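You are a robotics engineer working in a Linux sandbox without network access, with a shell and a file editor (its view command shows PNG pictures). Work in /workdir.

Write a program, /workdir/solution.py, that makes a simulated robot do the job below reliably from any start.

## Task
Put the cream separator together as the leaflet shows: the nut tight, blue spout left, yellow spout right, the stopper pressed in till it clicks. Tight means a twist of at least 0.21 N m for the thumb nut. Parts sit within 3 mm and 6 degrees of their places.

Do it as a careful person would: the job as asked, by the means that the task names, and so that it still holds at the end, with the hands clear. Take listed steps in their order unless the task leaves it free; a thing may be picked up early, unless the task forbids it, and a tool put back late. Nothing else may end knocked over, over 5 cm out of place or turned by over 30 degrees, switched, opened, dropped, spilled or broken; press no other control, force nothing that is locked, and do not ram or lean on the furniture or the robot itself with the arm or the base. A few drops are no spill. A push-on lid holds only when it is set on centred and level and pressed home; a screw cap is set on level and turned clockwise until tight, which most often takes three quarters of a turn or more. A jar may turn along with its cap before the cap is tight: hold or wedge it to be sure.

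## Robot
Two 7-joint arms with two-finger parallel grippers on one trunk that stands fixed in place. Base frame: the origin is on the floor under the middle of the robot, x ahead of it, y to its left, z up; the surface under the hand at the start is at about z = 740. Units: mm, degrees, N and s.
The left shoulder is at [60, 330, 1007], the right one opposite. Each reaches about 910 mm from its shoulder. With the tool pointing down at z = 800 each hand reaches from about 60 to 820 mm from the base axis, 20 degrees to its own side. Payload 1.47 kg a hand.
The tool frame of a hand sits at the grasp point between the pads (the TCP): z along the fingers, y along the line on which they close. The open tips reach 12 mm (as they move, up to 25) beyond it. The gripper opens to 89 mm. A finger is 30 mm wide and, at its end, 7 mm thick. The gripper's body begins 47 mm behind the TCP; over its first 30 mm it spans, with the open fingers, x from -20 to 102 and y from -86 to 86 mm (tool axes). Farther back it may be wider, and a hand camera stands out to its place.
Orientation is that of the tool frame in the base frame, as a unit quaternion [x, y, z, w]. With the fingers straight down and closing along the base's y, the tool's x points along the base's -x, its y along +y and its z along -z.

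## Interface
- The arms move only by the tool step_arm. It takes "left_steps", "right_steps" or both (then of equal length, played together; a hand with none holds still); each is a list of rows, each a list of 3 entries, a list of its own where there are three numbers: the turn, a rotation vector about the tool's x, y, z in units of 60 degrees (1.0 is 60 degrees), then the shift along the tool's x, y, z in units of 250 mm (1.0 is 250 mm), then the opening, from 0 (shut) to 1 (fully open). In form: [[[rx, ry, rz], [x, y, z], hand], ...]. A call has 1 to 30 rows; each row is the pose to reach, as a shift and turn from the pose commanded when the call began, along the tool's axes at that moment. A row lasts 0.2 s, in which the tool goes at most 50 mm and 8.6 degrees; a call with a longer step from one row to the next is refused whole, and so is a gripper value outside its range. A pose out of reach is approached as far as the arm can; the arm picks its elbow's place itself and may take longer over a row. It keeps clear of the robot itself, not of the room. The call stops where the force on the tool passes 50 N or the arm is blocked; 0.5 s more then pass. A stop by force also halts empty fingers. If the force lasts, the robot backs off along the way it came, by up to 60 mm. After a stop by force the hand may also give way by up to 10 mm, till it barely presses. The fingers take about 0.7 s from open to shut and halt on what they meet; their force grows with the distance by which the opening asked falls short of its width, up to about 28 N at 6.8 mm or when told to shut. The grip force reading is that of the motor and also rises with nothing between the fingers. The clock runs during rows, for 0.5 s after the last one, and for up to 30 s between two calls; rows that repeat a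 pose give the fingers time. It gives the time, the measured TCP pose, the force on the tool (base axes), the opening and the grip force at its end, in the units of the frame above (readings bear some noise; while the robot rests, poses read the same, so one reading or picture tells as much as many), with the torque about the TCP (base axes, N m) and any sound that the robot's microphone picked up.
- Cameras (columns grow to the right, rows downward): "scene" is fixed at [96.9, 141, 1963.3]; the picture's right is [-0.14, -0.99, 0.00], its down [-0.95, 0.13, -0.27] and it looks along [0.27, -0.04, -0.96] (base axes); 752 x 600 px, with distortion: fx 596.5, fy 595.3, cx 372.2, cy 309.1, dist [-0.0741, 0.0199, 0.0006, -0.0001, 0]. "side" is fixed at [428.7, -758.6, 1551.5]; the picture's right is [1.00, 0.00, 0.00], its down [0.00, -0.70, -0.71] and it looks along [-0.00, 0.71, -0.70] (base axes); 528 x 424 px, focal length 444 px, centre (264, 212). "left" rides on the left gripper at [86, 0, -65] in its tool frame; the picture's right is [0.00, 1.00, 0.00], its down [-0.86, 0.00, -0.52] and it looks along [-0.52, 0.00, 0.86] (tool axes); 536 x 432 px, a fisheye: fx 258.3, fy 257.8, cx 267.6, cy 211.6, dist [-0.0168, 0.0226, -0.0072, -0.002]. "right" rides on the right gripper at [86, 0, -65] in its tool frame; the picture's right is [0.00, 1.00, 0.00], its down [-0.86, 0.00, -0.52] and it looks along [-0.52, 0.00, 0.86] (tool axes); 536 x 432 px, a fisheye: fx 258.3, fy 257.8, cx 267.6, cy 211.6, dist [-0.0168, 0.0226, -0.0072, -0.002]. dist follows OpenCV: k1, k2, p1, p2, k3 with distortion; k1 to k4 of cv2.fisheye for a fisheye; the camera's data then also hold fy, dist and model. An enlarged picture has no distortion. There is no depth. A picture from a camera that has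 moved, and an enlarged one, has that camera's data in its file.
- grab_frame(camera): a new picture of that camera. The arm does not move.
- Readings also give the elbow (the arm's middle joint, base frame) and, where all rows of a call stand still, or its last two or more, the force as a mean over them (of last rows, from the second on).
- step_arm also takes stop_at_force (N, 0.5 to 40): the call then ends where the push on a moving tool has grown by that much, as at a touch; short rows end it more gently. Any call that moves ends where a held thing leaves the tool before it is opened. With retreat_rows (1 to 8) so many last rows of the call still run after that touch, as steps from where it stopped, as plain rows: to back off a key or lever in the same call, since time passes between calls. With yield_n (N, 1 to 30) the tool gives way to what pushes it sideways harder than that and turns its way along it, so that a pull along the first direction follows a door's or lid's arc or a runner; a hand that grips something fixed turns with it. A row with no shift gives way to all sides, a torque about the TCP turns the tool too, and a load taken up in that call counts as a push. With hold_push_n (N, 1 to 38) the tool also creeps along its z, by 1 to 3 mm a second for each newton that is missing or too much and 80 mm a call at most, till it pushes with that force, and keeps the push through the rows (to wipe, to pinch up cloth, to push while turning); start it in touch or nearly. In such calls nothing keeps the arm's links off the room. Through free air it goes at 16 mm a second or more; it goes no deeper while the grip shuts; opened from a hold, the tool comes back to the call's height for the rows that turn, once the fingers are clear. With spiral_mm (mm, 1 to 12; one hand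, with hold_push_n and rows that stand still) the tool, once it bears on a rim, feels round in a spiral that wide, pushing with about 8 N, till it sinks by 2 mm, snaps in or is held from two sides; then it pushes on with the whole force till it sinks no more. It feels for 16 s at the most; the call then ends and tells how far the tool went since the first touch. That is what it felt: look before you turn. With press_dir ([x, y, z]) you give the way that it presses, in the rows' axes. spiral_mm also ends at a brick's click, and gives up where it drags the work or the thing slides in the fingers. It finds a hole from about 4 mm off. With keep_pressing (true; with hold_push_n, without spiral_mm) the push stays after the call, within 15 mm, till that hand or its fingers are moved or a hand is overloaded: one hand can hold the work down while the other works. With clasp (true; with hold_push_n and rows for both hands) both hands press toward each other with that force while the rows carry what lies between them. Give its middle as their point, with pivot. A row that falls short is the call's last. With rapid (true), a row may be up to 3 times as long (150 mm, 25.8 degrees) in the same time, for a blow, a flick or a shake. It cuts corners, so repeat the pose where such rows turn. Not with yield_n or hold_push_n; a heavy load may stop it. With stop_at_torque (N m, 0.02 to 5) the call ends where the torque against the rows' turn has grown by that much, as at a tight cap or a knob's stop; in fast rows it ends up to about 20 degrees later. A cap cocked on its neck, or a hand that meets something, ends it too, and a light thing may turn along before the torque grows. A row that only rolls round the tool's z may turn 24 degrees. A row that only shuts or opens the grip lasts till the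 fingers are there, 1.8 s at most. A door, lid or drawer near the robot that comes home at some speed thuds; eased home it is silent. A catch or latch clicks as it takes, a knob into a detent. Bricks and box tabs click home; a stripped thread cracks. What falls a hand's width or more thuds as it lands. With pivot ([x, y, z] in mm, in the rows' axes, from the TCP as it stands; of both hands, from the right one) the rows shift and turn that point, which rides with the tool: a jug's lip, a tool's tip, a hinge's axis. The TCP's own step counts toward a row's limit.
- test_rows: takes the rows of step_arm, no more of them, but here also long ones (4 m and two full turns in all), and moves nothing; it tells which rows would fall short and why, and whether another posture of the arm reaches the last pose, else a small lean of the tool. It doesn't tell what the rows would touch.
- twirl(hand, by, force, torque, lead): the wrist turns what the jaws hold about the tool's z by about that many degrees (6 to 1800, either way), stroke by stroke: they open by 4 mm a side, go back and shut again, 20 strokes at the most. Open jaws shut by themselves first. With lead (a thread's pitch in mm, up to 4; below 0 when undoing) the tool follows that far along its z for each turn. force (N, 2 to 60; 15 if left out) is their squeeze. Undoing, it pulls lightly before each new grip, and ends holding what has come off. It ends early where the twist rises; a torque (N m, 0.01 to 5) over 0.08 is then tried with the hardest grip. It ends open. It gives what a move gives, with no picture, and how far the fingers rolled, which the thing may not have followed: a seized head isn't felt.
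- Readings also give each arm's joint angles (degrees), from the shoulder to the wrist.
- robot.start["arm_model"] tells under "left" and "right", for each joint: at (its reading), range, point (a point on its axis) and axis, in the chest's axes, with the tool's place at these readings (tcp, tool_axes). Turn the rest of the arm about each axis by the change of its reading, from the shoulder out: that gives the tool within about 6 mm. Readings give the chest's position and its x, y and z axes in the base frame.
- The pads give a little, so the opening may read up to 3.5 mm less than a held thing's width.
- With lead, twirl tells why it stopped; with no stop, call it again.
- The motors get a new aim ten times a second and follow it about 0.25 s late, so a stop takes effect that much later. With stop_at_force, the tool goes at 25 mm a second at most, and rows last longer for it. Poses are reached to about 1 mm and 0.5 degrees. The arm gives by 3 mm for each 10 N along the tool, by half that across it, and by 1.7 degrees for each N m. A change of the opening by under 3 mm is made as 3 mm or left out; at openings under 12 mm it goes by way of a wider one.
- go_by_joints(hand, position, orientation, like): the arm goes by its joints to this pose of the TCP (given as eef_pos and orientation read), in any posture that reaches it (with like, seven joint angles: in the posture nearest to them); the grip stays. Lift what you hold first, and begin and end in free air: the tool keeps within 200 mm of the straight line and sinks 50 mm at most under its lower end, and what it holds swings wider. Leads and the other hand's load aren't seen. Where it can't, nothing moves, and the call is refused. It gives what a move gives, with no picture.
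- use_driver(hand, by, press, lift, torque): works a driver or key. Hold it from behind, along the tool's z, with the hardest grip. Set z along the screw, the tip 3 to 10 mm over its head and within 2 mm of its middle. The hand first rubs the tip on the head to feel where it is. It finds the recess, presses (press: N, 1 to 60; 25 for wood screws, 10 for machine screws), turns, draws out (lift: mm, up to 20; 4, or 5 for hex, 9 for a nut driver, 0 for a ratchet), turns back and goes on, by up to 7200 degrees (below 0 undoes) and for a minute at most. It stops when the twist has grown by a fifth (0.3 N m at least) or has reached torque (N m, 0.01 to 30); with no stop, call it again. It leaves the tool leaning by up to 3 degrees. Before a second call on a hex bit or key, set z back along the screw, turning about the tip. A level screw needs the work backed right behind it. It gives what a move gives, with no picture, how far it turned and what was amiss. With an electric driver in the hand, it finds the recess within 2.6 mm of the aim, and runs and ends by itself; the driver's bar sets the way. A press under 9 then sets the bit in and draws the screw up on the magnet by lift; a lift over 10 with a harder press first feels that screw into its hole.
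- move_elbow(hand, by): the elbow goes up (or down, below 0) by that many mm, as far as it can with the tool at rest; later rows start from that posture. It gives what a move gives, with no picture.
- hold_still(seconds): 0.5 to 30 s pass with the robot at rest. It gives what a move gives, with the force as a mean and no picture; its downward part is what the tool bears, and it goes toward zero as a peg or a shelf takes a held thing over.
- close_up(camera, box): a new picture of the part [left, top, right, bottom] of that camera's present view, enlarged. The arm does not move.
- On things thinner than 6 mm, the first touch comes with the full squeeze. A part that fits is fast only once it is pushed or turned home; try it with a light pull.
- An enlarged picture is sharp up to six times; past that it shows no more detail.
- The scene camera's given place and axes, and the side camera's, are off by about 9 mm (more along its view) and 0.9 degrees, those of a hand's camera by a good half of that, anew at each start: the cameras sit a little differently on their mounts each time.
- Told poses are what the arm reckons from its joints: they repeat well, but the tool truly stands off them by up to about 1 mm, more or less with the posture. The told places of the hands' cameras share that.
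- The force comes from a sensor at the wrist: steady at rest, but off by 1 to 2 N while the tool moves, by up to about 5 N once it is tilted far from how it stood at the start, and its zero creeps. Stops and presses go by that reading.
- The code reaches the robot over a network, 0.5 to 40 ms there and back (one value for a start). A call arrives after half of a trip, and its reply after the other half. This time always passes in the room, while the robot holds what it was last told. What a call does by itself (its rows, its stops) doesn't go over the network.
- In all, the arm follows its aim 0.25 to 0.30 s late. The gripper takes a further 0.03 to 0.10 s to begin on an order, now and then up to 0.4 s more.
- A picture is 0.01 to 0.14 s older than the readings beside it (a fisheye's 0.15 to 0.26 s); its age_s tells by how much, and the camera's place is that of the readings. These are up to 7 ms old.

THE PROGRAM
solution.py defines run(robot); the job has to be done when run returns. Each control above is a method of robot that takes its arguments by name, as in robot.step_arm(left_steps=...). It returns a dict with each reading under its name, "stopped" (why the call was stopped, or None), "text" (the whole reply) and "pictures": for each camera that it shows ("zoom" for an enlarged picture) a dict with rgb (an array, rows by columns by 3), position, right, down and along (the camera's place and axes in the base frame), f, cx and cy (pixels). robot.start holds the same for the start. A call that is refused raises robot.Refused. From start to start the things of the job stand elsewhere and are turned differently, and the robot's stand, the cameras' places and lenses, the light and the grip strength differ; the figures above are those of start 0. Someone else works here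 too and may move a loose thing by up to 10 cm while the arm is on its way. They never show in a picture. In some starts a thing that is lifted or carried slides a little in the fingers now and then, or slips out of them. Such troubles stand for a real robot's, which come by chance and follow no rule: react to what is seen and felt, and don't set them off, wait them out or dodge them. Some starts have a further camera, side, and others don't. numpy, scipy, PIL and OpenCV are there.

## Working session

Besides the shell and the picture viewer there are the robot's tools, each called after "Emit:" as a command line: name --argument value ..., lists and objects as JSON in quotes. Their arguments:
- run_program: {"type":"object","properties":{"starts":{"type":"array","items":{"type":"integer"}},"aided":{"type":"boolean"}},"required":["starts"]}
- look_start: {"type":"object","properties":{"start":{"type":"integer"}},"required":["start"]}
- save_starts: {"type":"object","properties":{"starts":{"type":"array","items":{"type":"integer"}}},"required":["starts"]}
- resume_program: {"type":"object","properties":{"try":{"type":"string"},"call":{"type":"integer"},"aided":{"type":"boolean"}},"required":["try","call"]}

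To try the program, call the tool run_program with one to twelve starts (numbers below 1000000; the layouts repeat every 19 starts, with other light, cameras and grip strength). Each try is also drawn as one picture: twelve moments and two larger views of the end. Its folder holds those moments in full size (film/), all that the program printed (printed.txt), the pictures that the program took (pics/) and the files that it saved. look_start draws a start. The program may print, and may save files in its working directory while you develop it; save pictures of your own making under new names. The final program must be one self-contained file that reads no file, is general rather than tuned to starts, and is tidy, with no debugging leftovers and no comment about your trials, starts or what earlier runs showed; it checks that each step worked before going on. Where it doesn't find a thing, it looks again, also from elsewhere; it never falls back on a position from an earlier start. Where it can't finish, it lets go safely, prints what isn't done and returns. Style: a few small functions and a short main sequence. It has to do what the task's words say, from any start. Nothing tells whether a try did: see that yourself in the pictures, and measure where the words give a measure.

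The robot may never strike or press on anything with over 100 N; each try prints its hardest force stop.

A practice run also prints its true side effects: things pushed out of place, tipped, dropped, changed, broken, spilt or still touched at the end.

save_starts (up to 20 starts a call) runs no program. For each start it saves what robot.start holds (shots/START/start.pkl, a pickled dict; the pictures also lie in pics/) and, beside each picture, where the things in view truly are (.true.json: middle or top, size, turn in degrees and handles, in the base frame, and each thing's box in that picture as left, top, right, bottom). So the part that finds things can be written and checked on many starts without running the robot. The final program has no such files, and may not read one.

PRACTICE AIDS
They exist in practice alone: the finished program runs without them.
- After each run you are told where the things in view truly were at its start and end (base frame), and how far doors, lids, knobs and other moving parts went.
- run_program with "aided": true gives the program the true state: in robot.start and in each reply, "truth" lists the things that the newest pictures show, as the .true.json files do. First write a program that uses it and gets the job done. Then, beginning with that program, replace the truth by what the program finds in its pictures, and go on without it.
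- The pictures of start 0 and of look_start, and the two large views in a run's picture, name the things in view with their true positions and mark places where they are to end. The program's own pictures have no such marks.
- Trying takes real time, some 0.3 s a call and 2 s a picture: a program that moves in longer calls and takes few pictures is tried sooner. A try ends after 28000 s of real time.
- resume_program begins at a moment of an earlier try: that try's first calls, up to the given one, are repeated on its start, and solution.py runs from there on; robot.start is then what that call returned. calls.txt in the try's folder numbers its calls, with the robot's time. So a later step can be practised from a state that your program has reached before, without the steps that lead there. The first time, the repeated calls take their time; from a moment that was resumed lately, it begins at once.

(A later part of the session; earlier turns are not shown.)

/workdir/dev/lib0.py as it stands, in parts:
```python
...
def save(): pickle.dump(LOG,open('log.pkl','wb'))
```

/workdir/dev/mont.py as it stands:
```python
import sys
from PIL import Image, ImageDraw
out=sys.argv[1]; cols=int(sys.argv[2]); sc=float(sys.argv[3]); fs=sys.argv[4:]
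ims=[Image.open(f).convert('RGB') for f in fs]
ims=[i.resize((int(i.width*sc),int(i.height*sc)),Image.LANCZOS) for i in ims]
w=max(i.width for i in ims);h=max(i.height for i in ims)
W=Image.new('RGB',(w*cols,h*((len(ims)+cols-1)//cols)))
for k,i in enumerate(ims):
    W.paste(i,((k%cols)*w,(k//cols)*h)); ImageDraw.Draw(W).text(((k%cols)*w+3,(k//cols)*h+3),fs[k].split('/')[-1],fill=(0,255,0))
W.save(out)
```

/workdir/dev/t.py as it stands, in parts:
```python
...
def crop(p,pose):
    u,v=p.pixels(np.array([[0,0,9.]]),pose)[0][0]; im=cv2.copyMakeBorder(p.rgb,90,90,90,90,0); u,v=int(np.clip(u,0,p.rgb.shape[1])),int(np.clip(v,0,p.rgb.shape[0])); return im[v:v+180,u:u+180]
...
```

Emit:
run_program --starts '[181,182,183,184,185,186,187,188,189,190]' --aided false

```text
start 181: the program ran to its end; ended at 1157 s after 681 calls; force stops 0; side effects: none; picture: runs/055_start181/film.png
truly, at the start (base frame, mm): bowl foot middle [636.0, 164.0, 755.0], turned -59.0 degrees; rubber ring middle [368.0, 26.0, 744.0], turned -95.0 degrees; steel cone middle [372.0, 361.0, 749.0], turned 148.0 degrees; steel cone middle [427.0, 138.0, 749.0], turned 104.0 degrees; steel cone middle [429.0, 264.0, 749.0], turned -133.0 degrees; brass cone middle [546.0, 375.0, 749.0], turned -106.0 degrees; bowl hood middle [376.0, 461.0, 768.0], turned 78.0 degrees; blue spout middle [359.0, -220.0, 765.0], turned -86.0 degrees; yellow spout middle [607.0, -132.0, 764.0], turned 6.0 degrees; float chamber middle [371.0, -476.0, 761.0], turned 117.0 degrees; milk float middle [503.0, 140.0, 751.0], turned -35.0 degrees; milk tank middle [558.0, -437.0, 777.0], turned -66.0 degrees; thumb nut middle [504.0, 301.0, 747.0], turned 127.0 degrees; tank stopper middle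 [599.0, 78.0, 757.0], turned 134.0 degrees
truly, at the end (base frame, mm): bowl foot middle [480.0, 0.0, 809.0], turned 179.0 degrees; rubber ring middle [480.0, -1.0, 808.0], turned 126.0 degrees; steel cone middle [480.0, 0.0, 842.0], turned 109.0 degrees; steel cone middle [480.0, 0.0, 833.0], turned 97.0 degrees; steel cone middle [480.0, 0.0, 824.0], turned -113.0 degrees; brass cone middle [480.0, 0.0, 851.0], turned -145.0 degrees; bowl hood middle [480.0, 0.0, 840.0], turned 7.0 degrees; blue spout middle [481.0, 32.0, 816.0], turned 89.0 degrees; yellow spout middle [481.0, -31.0, 859.0], turned -89.0 degrees; float chamber middle [480.0, 0.0, 898.0], turned 163.0 degrees; milk float middle [479.0, -1.0, 900.0], turned -35.0 degrees; milk tank middle [480.0, 1.0, 951.0], turned -22.0 degrees; thumb nut middle [480.0, 0.0, 876.0], turned 177.0 degrees; tank stopper middle [480.0, 1.0, 968.0], turned -171.0 degrees
put_on (steel cone): it slipped out of the fingers
The separator is put together.

start 182: the program ran to its end; ended at 1003 s after 589 calls; force stops 0; side effects: none; picture: runs/055_start182/film.png
truly, at the start (base frame, mm): bowl foot middle [477.0, 21.0, 755.0], turned -137.0 degrees; rubber ring middle [491.0, 174.0, 744.0], turned -80.0 degrees; steel cone middle [433.0, 338.0, 749.0], turned 23.0 degrees; steel cone middle [488.0, -128.0, 749.0], turned -109.0 degrees; steel cone middle [763.0, 143.0, 749.0], turned 40.0 degrees; brass cone middle [795.0, -109.0, 749.0], turned 21.0 degrees; bowl hood middle [575.0, 304.0, 768.0], turned 6.0 degrees; blue spout middle [492.0, -303.0, 765.0], turned -113.0 degrees; yellow spout middle [680.0, -375.0, 764.0], turned -1.0 degrees; float chamber middle [478.0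, -500.0, 761.0], turned 1.0 degrees; milk float middle [735.0, 379.0, 751.0], turned 86.0 degrees; milk tank middle [665.0, -549.0, 777.0], turned -98.0 degrees; thumb nut middle [653.0, 223.0, 747.0], turned -77.0 degrees; tank stopper middle [627.0, 110.0, 792.0], turned -123.0 degrees
truly, at the end (base frame, mm): bowl foot middle [580.0, -50.0, 809.0], turned -104.0 degrees; rubber ring middle [580.0, -50.0, 808.0], turned -40.0 degrees; steel cone middle [580.0, -50.0, 833.0], turned -8.0 degrees; steel cone middle [580.0, -50.0, 824.0], turned -96.0 degrees; steel cone middle [580.0, -50.0, 842.0], turned 38.0 degrees; brass cone middle [580.0, -50.0, 851.0], turned -17.0 degrees; bowl hood middle [580.0, -50.0, 840.0], turned -31.0 degrees; blue spout middle [580.0, -18.0, 816.0], turned 90.0 degrees; yellow spout middle [580.0, -83.0, 859.0], turned -90.0 degrees; float chamber middle [580.0, -51.0, 898.0], turned 47.0 degrees; milk float middle [581.0, -50.0, 900.0], turned 56.0 degrees; milk tank middle [580.0, -50.0, 951.0], turned -84.0 degrees; thumb nut middle [580.0, -50.0, 876.0], turned 13.0 degrees; tank stopper middle [580.0, -50.0, 968.0], turned -135.0 degrees
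The separator is put together.

start 183: the program ran to its end; ended at 1056 s after 624 calls; force stops 0; side effects: none; picture: runs/055_start183/film.png
truly, at the start (base frame, mm): bowl foot middle [287.0, 63.0, 755.0], turned -28.0 degrees; rubber ring middle [365.0, 403.0, 744.0], turned 91.0 degrees; steel cone middle [376.0, 271.0, 749.0], turned -148.0 degrees; steel cone middle [311.0, -34.0, 749.0], turned 160.0 degrees; steel cone middle [538.0, 305.0, 749.0], turned 168.0 degrees; brass cone middle [530.0, 85.0, 749.0], turned 103.0 degrees; bowl hood middle [269.0, 428.0, 768.0], turned -42.0 degrees; blue spout middle [303.0, -250.0, 765.0], turned -85.0 degrees; yellow spout middle [483.0, -294.0, 764.0], turned 173.0 degrees; float chamber middle [337.0, -453.0, 761.0], turned -159.0 degrees; milk float middle [299.0, 193.0, 751.0], turned 8.0 degrees; milk tank middle [691.0, -375.0, 777.0], turned 137.0 degrees; thumb nut middle [458.0, 121.0, 747.0], turned 37.0 degrees; tank stopper middle [653.0, 205.0, 750.0], turned -122.0 degrees; tap block middle [570.0, 210.0, 751.0], turned -90.0 degrees
truly, at the end (base frame, mm): bowl foot middle [430.0, -50.0, 809.0], turned -57.0 degrees; rubber ring middle [430.0, -50.0, 808.0], turned -165.0 degrees; steel cone middle [430.0, -51.0, 833.0], turned -178.0 degrees; steel cone middle [430.0, -51.0, 842.0], turned 143.0 degrees; steel cone middle [430.0, -50.0, 824.0], turned 122.0 degrees; brass cone middle [430.0, -51.0, 851.0], turned 83.0 degrees; bowl hood middle [430.0, -51.0, 840.0], turned -107.0 degrees; blue spout middle [430.0, -18.0, 816.0], turned 91.0 degrees; yellow spout middle [431.0, -82.0, 859.0], turned -89.0 degrees; float chamber middle [430.0, -50.0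, 898.0], turned -173.0 degrees; milk float middle [429.0, -51.0, 900.0], turned -9.0 degrees; milk tank middle [430.0, -50.0, 951.0], turned 150.0 degrees; thumb nut middle [430.0, -50.0, 875.0], turned 18.0 degrees; tank stopper middle [430.0, -50.0, 968.0], turned -141.0 degrees; tap block middle [570.0, 210.0, 751.0], turned -90.0 degrees
put_on (steel cone): it slipped out of the fingers
The separator is put together.

start 184: the program ran to its end; ended at 994 s after 595 calls; force stops 0; side effects: none; picture: runs/055_start184/film.png
truly, at the start (base frame, mm): bowl foot middle [265.0, 281.0, 755.0], turned 154.0 degrees; rubber ring middle [330.0, 597.0, 744.0], turned -135.0 degrees; steel cone middle [638.0, 209.0, 749.0], turned 34.0 degrees; steel cone middle [472.0, 550.0, 749.0], turned -129.0 degrees; steel cone middle [390.0, 287.0, 749.0], turned 134.0 degrees; brass cone middle [273.0, 128.0, 749.0], turned -67.0 degrees; bowl hood middle [326.0, 393.0, 768.0], turned 163.0 degrees; blue spout middle [319.0, -69.0, 765.0], turned -66.0 degrees; yellow spout middle [675.0, 10.0, 764.0], turned -41.0 degrees; float chamber middle [455.0, -273.0, 761.0], turned -170.0 degrees; milk float middle [529.0, 265.0, 751.0], turned 59.0 degrees; milk tank middle [675.0, -353.0, 777.0], turned 31.0 degrees; thumb nut middle [415.0, 374.0, 747.0], turned 20.0 degrees; tank stopper middle [558.0, 414.0, 750.0], turned 127.0 degrees; tap block middle [492.0, 417.0, 751.0], turned -93.0 degrees
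truly, at the end (base frame, mm): bowl foot middle [430.0, 100.0, 809.0], turned 137.0 degrees; rubber ring middle [431.0, 100.0, 808.0], turned 105.0 degrees; steel cone middle [430.0, 100.0, 842.0], turned 61.0 degrees; steel cone middle [430.0, 99.0, 833.0], turned -177.0 degrees; steel cone middle [430.0, 100.0, 824.0], turned 111.0 degrees; brass cone middle [430.0, 100.0, 851.0], turned -71.0 degrees; bowl hood middle [431.0, 99.0, 840.0], turned 115.0 degrees; blue spout middle [431.0, 133.0, 816.0], turned 90.0 degrees; yellow spout middle [431.0, 68.0, 859.0], turned -88.0 degrees; float chamber middle [431.0, 99.0, 898.0], turned -125.0 degrees; milk float middle [431.0, 98.0, 900.0], turned 45.0 degrees; milk tank middle [430.0, 99.0, 951.0], turned 91.0 degrees; thumb nut middle [430.0, 100.0, 876.0], turned 104.0 degrees; tank stopper middle [430.0, 99.0, 968.0], turned 58.0 degrees; tap block middle [492.0, 417.0, 751.0], turned -93.0 degrees
The separator is put together.

start 185: the program ran to its end; ended at 1094 s after 652 calls; force stops 0; side effects: none; picture: runs/055_start185/film.png
truly, at the start (base frame, mm): bowl foot middle [300.0, 231.0, 755.0], turned -26.0 degrees; rubber ring middle [411.0, 256.0, 744.0], turned -22.0 degrees; steel cone middle [323.0, 116.0, 749.0], turned 128.0 degrees; steel cone middle [563.0, 411.0, 749.0], turned -32.0 degrees; steel cone middle [397.0, 373.0, 749.0], turned -119.0 degrees; brass cone middle [507.0, 170.0, 749.0], turned 124.0 degrees; bowl hood middle [302.0, 454.0, 768.0], turned 68.0 degrees; blue spout middle [311.0, -39.0, 765.0], turned 77.0 degrees; yellow spout middle [576.0, -87.0, 764.0], turned 33.0 degrees; float chamber middle [302.0, -222.0, 761.0], turned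 18.0 degrees; milk float middle [475.0, 518.0, 751.0], turned -31.0 degrees; milk tank middle [486.0, -353.0, 777.0], turned 120.0 degrees; thumb nut middle [507.0, 289.0, 747.0], turned -112.0 degrees; tank stopper middle [627.0, 296.0, 750.0], turned -22.0 degrees; tap block middle [570.0, 310.0, 751.0], turned -90.0 degrees; separator leaflet middle [788.0, 423.0, 873.0], turned -91.0 degrees
truly, at the end (base frame, mm): bowl foot middle [430.0, 50.0, 809.0], turned -73.0 degrees; rubber ring middle [430.0, 49.0, 808.0], turned -97.0 degrees; steel cone middle [430.0, 50.0, 824.0], turned 153.0 degrees; steel cone middle [430.0, 50.0, 842.0], turned -79.0 degrees; steel cone middle [430.0, 50.0, 833.0], turned -148.0 degrees; brass cone middle [430.0, 50.0, 851.0], turned 6.0 degrees; bowl hood middle [430.0, 49.0, 840.0], turned 25.0 degrees; blue spout middle [431.0, 82.0, 816.0], turned 88.0 degrees; yellow spout middle [430.0, 18.0, 859.0], turned -91.0 degrees; float chamber middle [430.0, 50.0, 898.0], turned -43.0 degrees; milk float middle [431.0, 50.0, 900.0], turned -76.0 degrees; milk tank middle [430.0, 51.0, 951.0], turned 180.0 degrees; thumb nut middle [430.0, 50.0, 876.0], turned -35.0 degrees; tank stopper middle [430.0, 51.0, 968.0], turned -108.0 degrees; tap block middle [570.0, 310.0, 751.0], turned -90.0 degrees
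put_on (steel cone): it slipped out of the fingers
The separator is put together.

start 186: the program ran to its end; ended at 1101 s after 649 calls; force stops 0; side effects: none; picture: runs/055_start186/film.png
truly, at the start (base frame, mm): bowl foot middle [280.0, 7.0, 755.0], turned -129.0 degrees; rubber ring middle [325.0, -158.0, 744.0], turned -58.0 degrees; steel cone middle [385.0, 35.0, 749.0], turned 66.0 degrees; steel cone middle [378.0, 368.0, 749.0], turned 9.0 degrees; steel cone middle [289.0, 193.0, 749.0], turned 55.0 degrees; brass cone middle [634.0, -75.0, 749.0], turned -85.0 degrees; bowl hood middle [371.0, 182.0, 768.0], turned 96.0 degrees; blue spout middle [306.0, -317.0, 765.0], turned -93.0 degrees; yellow spout middle [574.0, -226.0, 764.0], turned -169.0 degrees; float chamber middle [397.0, -556.0, 761.0], turned -73.0 degrees; milk float middle [496.0, 329.0, 751.0], turned -39.0 degrees; milk tank middle [666.0, -500.0, 777.0], turned -91.0 degrees; thumb nut middle [439.0, 197.0, 747.0], turned 110.0 degrees; tank stopper middle [584.0, 31.0, 750.0], turned 43.0 degrees; tap block middle [570.0, 160.0, 751.0], turned -90.0 degrees; separator leaflet middle [806.0, 213.0, 873.0], turned -90.0 degrees
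truly, at the end (base frame, mm): bowl foot middle [430.0, -100.0, 809.0], turned -160.0 degrees; rubber ring middle [431.0, -101.0, 808.0], turned -170.0 degrees; steel cone middle [431.0, -100.0, 833.0], turned 51.0 degrees; steel cone middle [430.0, -100.0, 842.0], turned -49.0 degrees; steel cone middle [430.0, -100.0, 824.0], turned 21.0 degrees; brass cone middle [430.0, -100.0, 851.0], turned -81.0 degrees; bowl hood middle [430.0, -99.0, 840.0], turned 84.0 degrees; blue spout middle [430.0, -68.0, 816.0], turned 90.0 degrees; yellow spout middle [431.0, -132.0, 859.0], turned -90.0 degrees; float chamber middle [431.0, -100.0, 898.0], turned -12.0 degrees; milk float middle [430.0, -100.0, 900.0], turned -84.0 degrees; milk tank middle [430.0, -100.0, 951.0], turned -60.0 degrees; thumb nut middle [430.0, -100.0, 876.0], turned 112.0 degrees; tank stopper middle [430.0, -100.0, 968.0], turned 42.0 degrees
The separator is put together.

start 187: the program ran to its end; ended at 1060 s after 636 calls; force stops 0; side effects: none; picture: runs/055_start187/film.png
truly, at the start (base frame, mm): bowl foot middle [278.0, 387.0, 755.0], turned 127.0 degrees; rubber ring middle [296.0, 221.0, 744.0], turned -92.0 degrees; steel cone middle [628.0, 159.0, 749.0], turned -104.0 degrees; steel cone middle [588.0, 430.0, 749.0], turned 56.0 degrees; steel cone middle [383.0, 339.0, 749.0], turned 15.0 degrees; brass cone middle [477.0, 297.0, 749.0], turned 52.0 degrees; bowl hood middle [412.0, 186.0, 768.0], turned -25.0 degrees; blue spout middle [343.0, -179.0, 765.0], turned -177.0 degrees; yellow spout middle [592.0, -143.0, 764.0], turned 75.0 degrees; float chamber middle [316.0, -376.0, 761.0], turned -55.0 degrees; milk float middle [339.0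, 505.0, 751.0], turned 126.0 degrees; milk tank middle [510.0, -399.0, 777.0], turned 137.0 degrees; thumb nut middle [539.0, 156.0, 747.0], turned -172.0 degrees; tank stopper middle [642.0, 295.0, 750.0], turned -43.0 degrees; tap block middle [570.0, 310.0, 751.0], turned -90.0 degrees
truly, at the end (base frame, mm): bowl foot middle [430.0, 50.0, 809.0], turned 84.0 degrees; rubber ring middle [430.0, 50.0, 808.0], turned -115.0 degrees; steel cone middle [430.0, 50.0, 833.0], turned -93.0 degrees; steel cone middle [430.0, 50.0, 842.0], turned 7.0 degrees; steel cone middle [430.0, 50.0, 824.0], turned -4.0 degrees; brass cone middle [430.0, 50.0, 851.0], turned 7.0 degrees; bowl hood middle [430.0, 49.0, 840.0], turned -69.0 degrees; blue spout middle [429.0, 83.0, 816.0], turned 90.0 degrees; yellow spout middle [429.0, 18.0, 859.0], turned -91.0 degrees; float chamber middle [431.0, 50.0, 898.0], turned -69.0 degrees; milk float middle [430.0, 51.0, 900.0], turned 66.0 degrees; milk tank middle [431.0, 50.0, 951.0], turned -163.0 degrees; thumb nut middle [430.0, 50.0, 875.0], turned 88.0 degrees; tank stopper middle [431.0, 50.0, 968.0], turned -124.0 degrees; tap block middle [570.0, 310.0, 751.0], turned -90.0 degrees
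put_on (steel cone): the fingers shut to 0.0 mm and not to 21 mm
The separator is put together.

start 188: the program ran to its end; ended at 1202 s after 744 calls; force stops 0; side effects: none; picture: runs/055_start188/film.png
truly, at the start (base frame, mm): bowl foot middle [374.0, 244.0, 755.0], turned -162.0 degrees; rubber ring middle [374.0, 131.0, 744.0], turned -128.0 degrees; steel cone middle [470.0, -159.0, 749.0], turned -123.0 degrees; steel cone middle [467.0, 221.0, 749.0], turned 21.0 degrees; steel cone middle [625.0, 334.0, 749.0], turned -170.0 degrees; brass cone middle [410.0, 361.0, 749.0], turned 14.0 degrees; bowl hood middle [498.0, 473.0, 768.0], turned 34.0 degrees; blue spout middle [353.0, -211.0, 765.0], turned -87.0 degrees; yellow spout middle [617.0, -158.0, 764.0], turned 50.0 degrees; float chamber middle [420.0, -447.0, 761.0], turned 106.0 degrees; milk float middle [470.0, 134.0, 751.0], turned -60.0 degrees; milk tank middle [671.0, -406.0, 777.0], turned 152.0 degrees; thumb nut middle [643.0, 59.0, 747.0], turned 138.0 degrees; tank stopper middle [720.0, 180.0, 750.0], turned 159.0 degrees; tap block middle [620.0, 260.0, 751.0], turned -90.0 degrees
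truly, at the end (base frame, mm): bowl foot middle [480.0, 0.0, 809.0], turned 174.0 degrees; rubber ring middle [480.0, -1.0, 808.0], turned -31.0 degrees; steel cone middle [480.0, 0.0, 824.0], turned -138.0 degrees; steel cone middle [480.0, 0.0, 833.0], turned 8.0 degrees; steel cone middle [480.0, 0.0, 842.0], turned 79.0 degrees; brass cone middle [480.0, 0.0, 851.0], turned -13.0 degrees; bowl hood middle [481.0, 0.0, 840.0], turned -25.0 degrees; blue spout middle [480.0, 32.0, 816.0], turned 90.0 degrees; yellow spout middle [481.0, -32.0, 859.0], turned -89.0 degrees; float chamber middle [480.0, 0.0, 898.0], turned 166.0 degrees; milk float middle [481.0, 0.0, 900.0], turned -74.0 degrees; milk tank middle [481.0, 0.0, 951.0], turned -163.0 degrees; thumb nut middle [480.0, 0.0, 876.0], turned -129.0 degrees; tank stopper middle [481.0, 0.0, 968.0], turned -62.0 degrees
put_on (steel cone): it slipped out of the fingers
put_on (blue spout): it slipped out of the fingers
put_on (tank stopper): it slipped out of the fingers
put_on (tank stopper): it slipped out of the fingers
The separator is put together.

start 189: the program ran to its end; ended at 1125 s after 649 calls; force stops 0; side effects: none; picture: runs/055_start189/film.png
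truly, at the start (base frame, mm): bowl foot middle [428.0, 88.0, 755.0], turned 156.0 degrees; rubber ring middle [403.0, 223.0, 744.0], turned 47.0 degrees; steel cone middle [711.0, 67.0, 749.0], turned -163.0 degrees; steel cone middle [695.0, 396.0, 749.0], turned 13.0 degrees; steel cone middle [452.0, 444.0, 749.0], turned 50.0 degrees; brass cone middle [517.0, 361.0, 749.0], turned 178.0 degrees; bowl hood middle [552.0, 474.0, 768.0], turned -115.0 degrees; blue spout middle [429.0, -240.0, 765.0], turned -94.0 degrees; yellow spout middle [715.0, -217.0, 764.0], turned 71.0 degrees; float chamber middle [412.0, -422.0, 761.0], turned -100.0 degrees; milk float middle [514.0, 222.0, 751.0], turned -48.0 degrees; milk tank middle [594.0, -455.0, 777.0], turned -147.0 degrees; thumb nut middle [555.0, 145.0, 747.0], turned 85.0 degrees; tank stopper middle [717.0, 178.0, 750.0], turned 79.0 degrees; tap block middle [670.0, 260.0, 751.0], turned -90.0 degrees
truly, at the end (base frame, mm): bowl foot middle [530.0, 0.0, 809.0], turned -175.0 degrees; rubber ring middle [530.0, 0.0, 808.0], turned 100.0 degrees; steel cone middle [530.0, 0.0, 824.0], turned -166.0 degrees; steel cone middle [530.0, 0.0, 833.0], turned -88.0 degrees; steel cone middle [530.0, 0.0, 842.0], turned 2.0 degrees; brass cone middle [530.0, 0.0, 851.0], turned 152.0 degrees; bowl hood middle [530.0, 0.0, 840.0], turned -155.0 degrees; blue spout middle [530.0, 32.0, 816.0], turned 90.0 degrees; yellow spout middle [529.0, -32.0, 859.0], turned -90.0 degrees; float chamber middle [530.0, 1.0, 898.0], turned -55.0 degrees; milk float middle [530.0, -1.0, 900.0], turned -62.0 degrees; milk tank middle [530.0, 2.0, 951.0], turned -103.0 degrees; thumb nut middle [530.0, 0.0, 876.0], turned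 107.0 degrees; tank stopper middle [530.0, 2.0, 968.0], turned -152.0 degrees
put_on (steel cone): the fingers shut to 0.0 mm and not to 21 mm
The separator is put together.

start 190: the program ran to its end; ended at 1196 s after 721 calls; force stops 0; side effects: none; picture: runs/055_start190/film.png
truly, at the start (base frame, mm): bowl foot middle [315.0, 180.0, 755.0], turned -111.0 degrees; rubber ring middle [369.0, 333.0, 744.0], turned 68.0 degrees; steel cone middle [432.0, 590.0, 749.0], turned -4.0 degrees; steel cone middle [719.0, 162.0, 749.0], turned -12.0 degrees; steel cone middle [404.0, 441.0, 749.0], turned 84.0 degrees; brass cone middle [467.0, 362.0, 749.0], turned 35.0 degrees; bowl hood middle [256.0, 294.0, 768.0], turned 64.0 degrees; blue spout middle [334.0, -35.0, 765.0], turned 105.0 degrees; yellow spout middle [488.0, -131.0, 764.0], turned -90.0 degrees; float chamber middle [405.0, -345.0, 761.0], turned 105.0 degrees; milk float middle [272.0, 439.0, 751.0], turned 55.0 degrees; milk tank middle [651.0, -259.0, 777.0], turned 70.0 degrees; thumb nut middle [420.0, 211.0, 747.0], turned 137.0 degrees; tank stopper middle [684.0, 109.0, 750.0], turned -57.0 degrees; tap block middle [570.0, 360.0, 751.0], turned -90.0 degrees
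truly, at the end (base frame, mm): bowl foot middle [430.0, 100.0, 809.0], turned -123.0 degrees; rubber ring middle [430.0, 101.0, 808.0], turned -45.0 degrees; steel cone middle [430.0, 100.0, 824.0], turned -34.0 degrees; steel cone middle [430.0, 100.0, 842.0], turned 35.0 degrees; steel cone middle [431.0, 100.0, 833.0], turned 39.0 degrees; brass cone middle [430.0, 100.0, 851.0], turned 5.0 degrees; bowl hood middle [430.0, 101.0, 840.0], turned 48.0 degrees; blue spout middle [432.0, 132.0, 816.0], turned 89.0 degrees; yellow spout middle [430.0, 68.0, 859.0], turned -91.0 degrees; float chamber middle [430.0, 100.0, 898.0], turned 150.0 degrees; milk float middle [430.0, 101.0, 900.0], turned 10.0 degrees; milk tank middle [431.0, 100.0, 951.0], turned 119.0 degrees; thumb nut middle [430.0, 100.0, 876.0], turned 118.0 degrees; tank stopper middle [431.0, 100.0, 968.0], turned -156.0 degrees; tap block middle [570.0, 360.0, 751.0], turned -90.0 degrees
put_on (bowl foot): the fingers shut to 0.0 mm and not to 48.6 mm
free_stopper (milk tank): it slipped out of the fingers
put_on (tank stopper): it slipped out of the fingers
The separator is put together.
```

```bash
cd /workdir && cmp solution.py dev/final_055.py && ls runs/055_start187 runs/055_start187/film; ls runs/055_start190/pics | grep png | sed -n 15,32p | tr '\n' ' '; python - <<'EOF'
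from PIL import Image
W=Image.new('RGB',(5*380,2*304))
for k,s in enumerate(range(181,191)):
    im=Image.open(f'runs/055_start{s}/film.png').convert('RGB').crop((69,600,570,1000)).resize((380,304))
    W.paste(im,((k%5)*380,(k//5)*304))
W.save('dev/b.png')
EOF
python dev/mont.py dev/a.png 7 0.3 $(ls runs/055_start190/pics/*zoom*.png | sed -n 18,24p) $(ls runs/055_start187/pics/*zoom*.png | sed -n 31,51p) $(ls runs/055_start189/pics/*zoom*.png | sed -n 31,51p)
```

```text
runs/055_start187:
calls.txt
film
film.png
pics
printed.txt
solution.py

runs/055_start187/film:
00_0s.png
01_39s.png
02_65s.png
03_104s.png
04_164s.png
05_235s.png
06_293s.png
07_407s.png
08_509s.png
09_808s.png
10_946s.png
11_1060s.png
054_zoom.png 062_zoom.png 067_zoom.png 071_zoom.png 077_zoom.png 083_zoom.png 090_zoom.png 097_zoom.png 099_zoom.png 108_zoom.png 113_zoom.png 118_zoom.png 127_zoom.png 138_zoom.png 143_zoom.png 147_zoom.png 155_zoom.png 162_zoom.png 
```

View /workdir/dev/b.png

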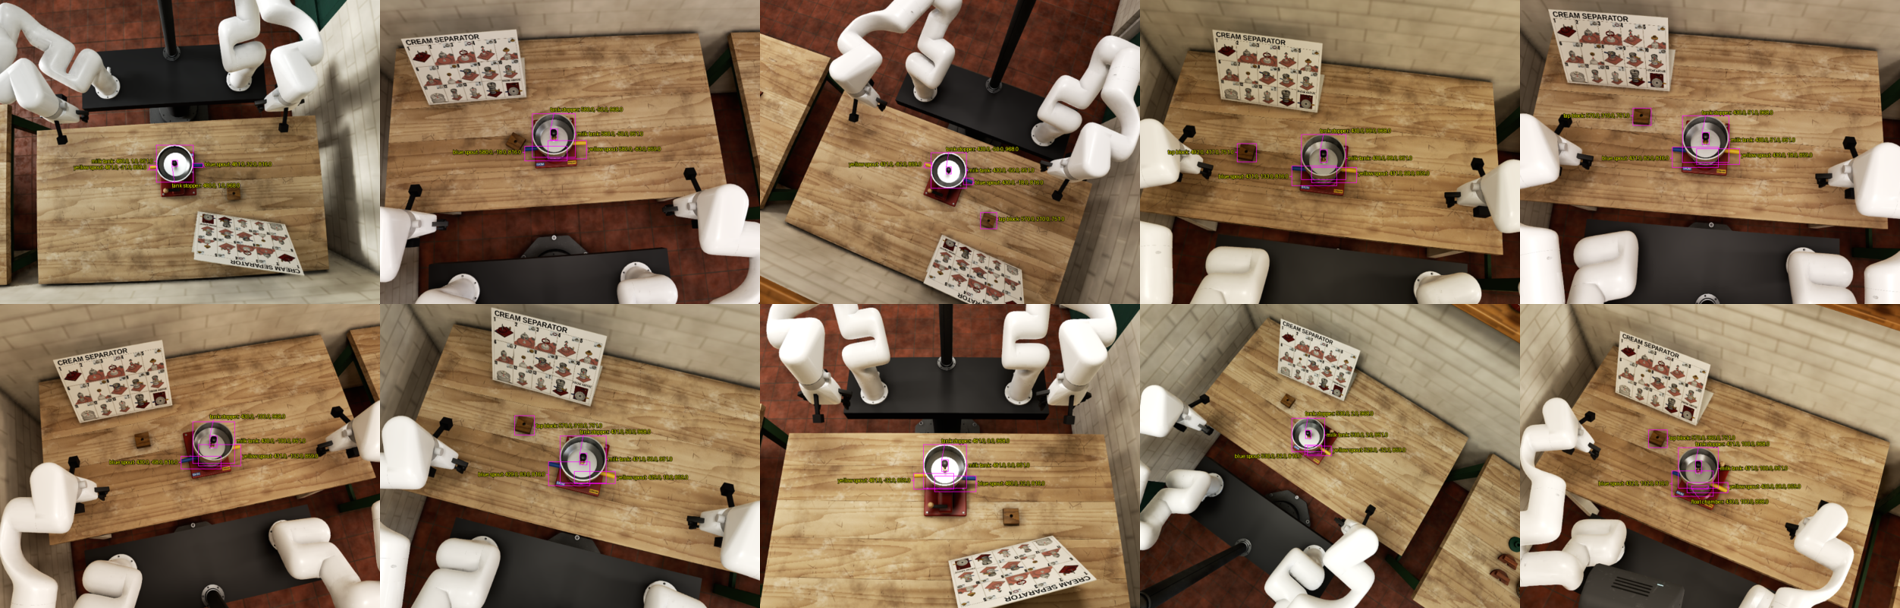

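View /workdir/dev/a.png

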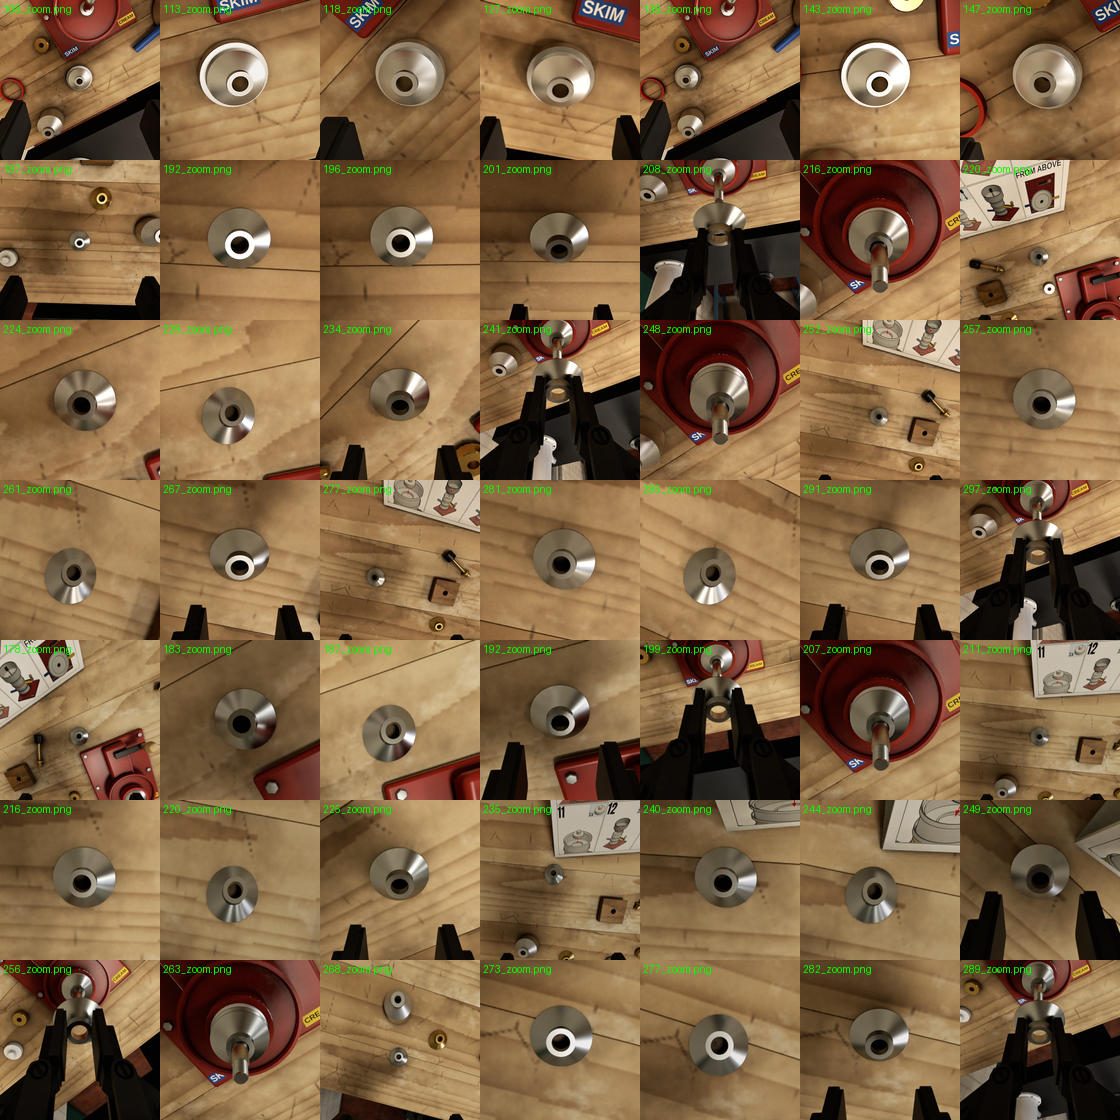

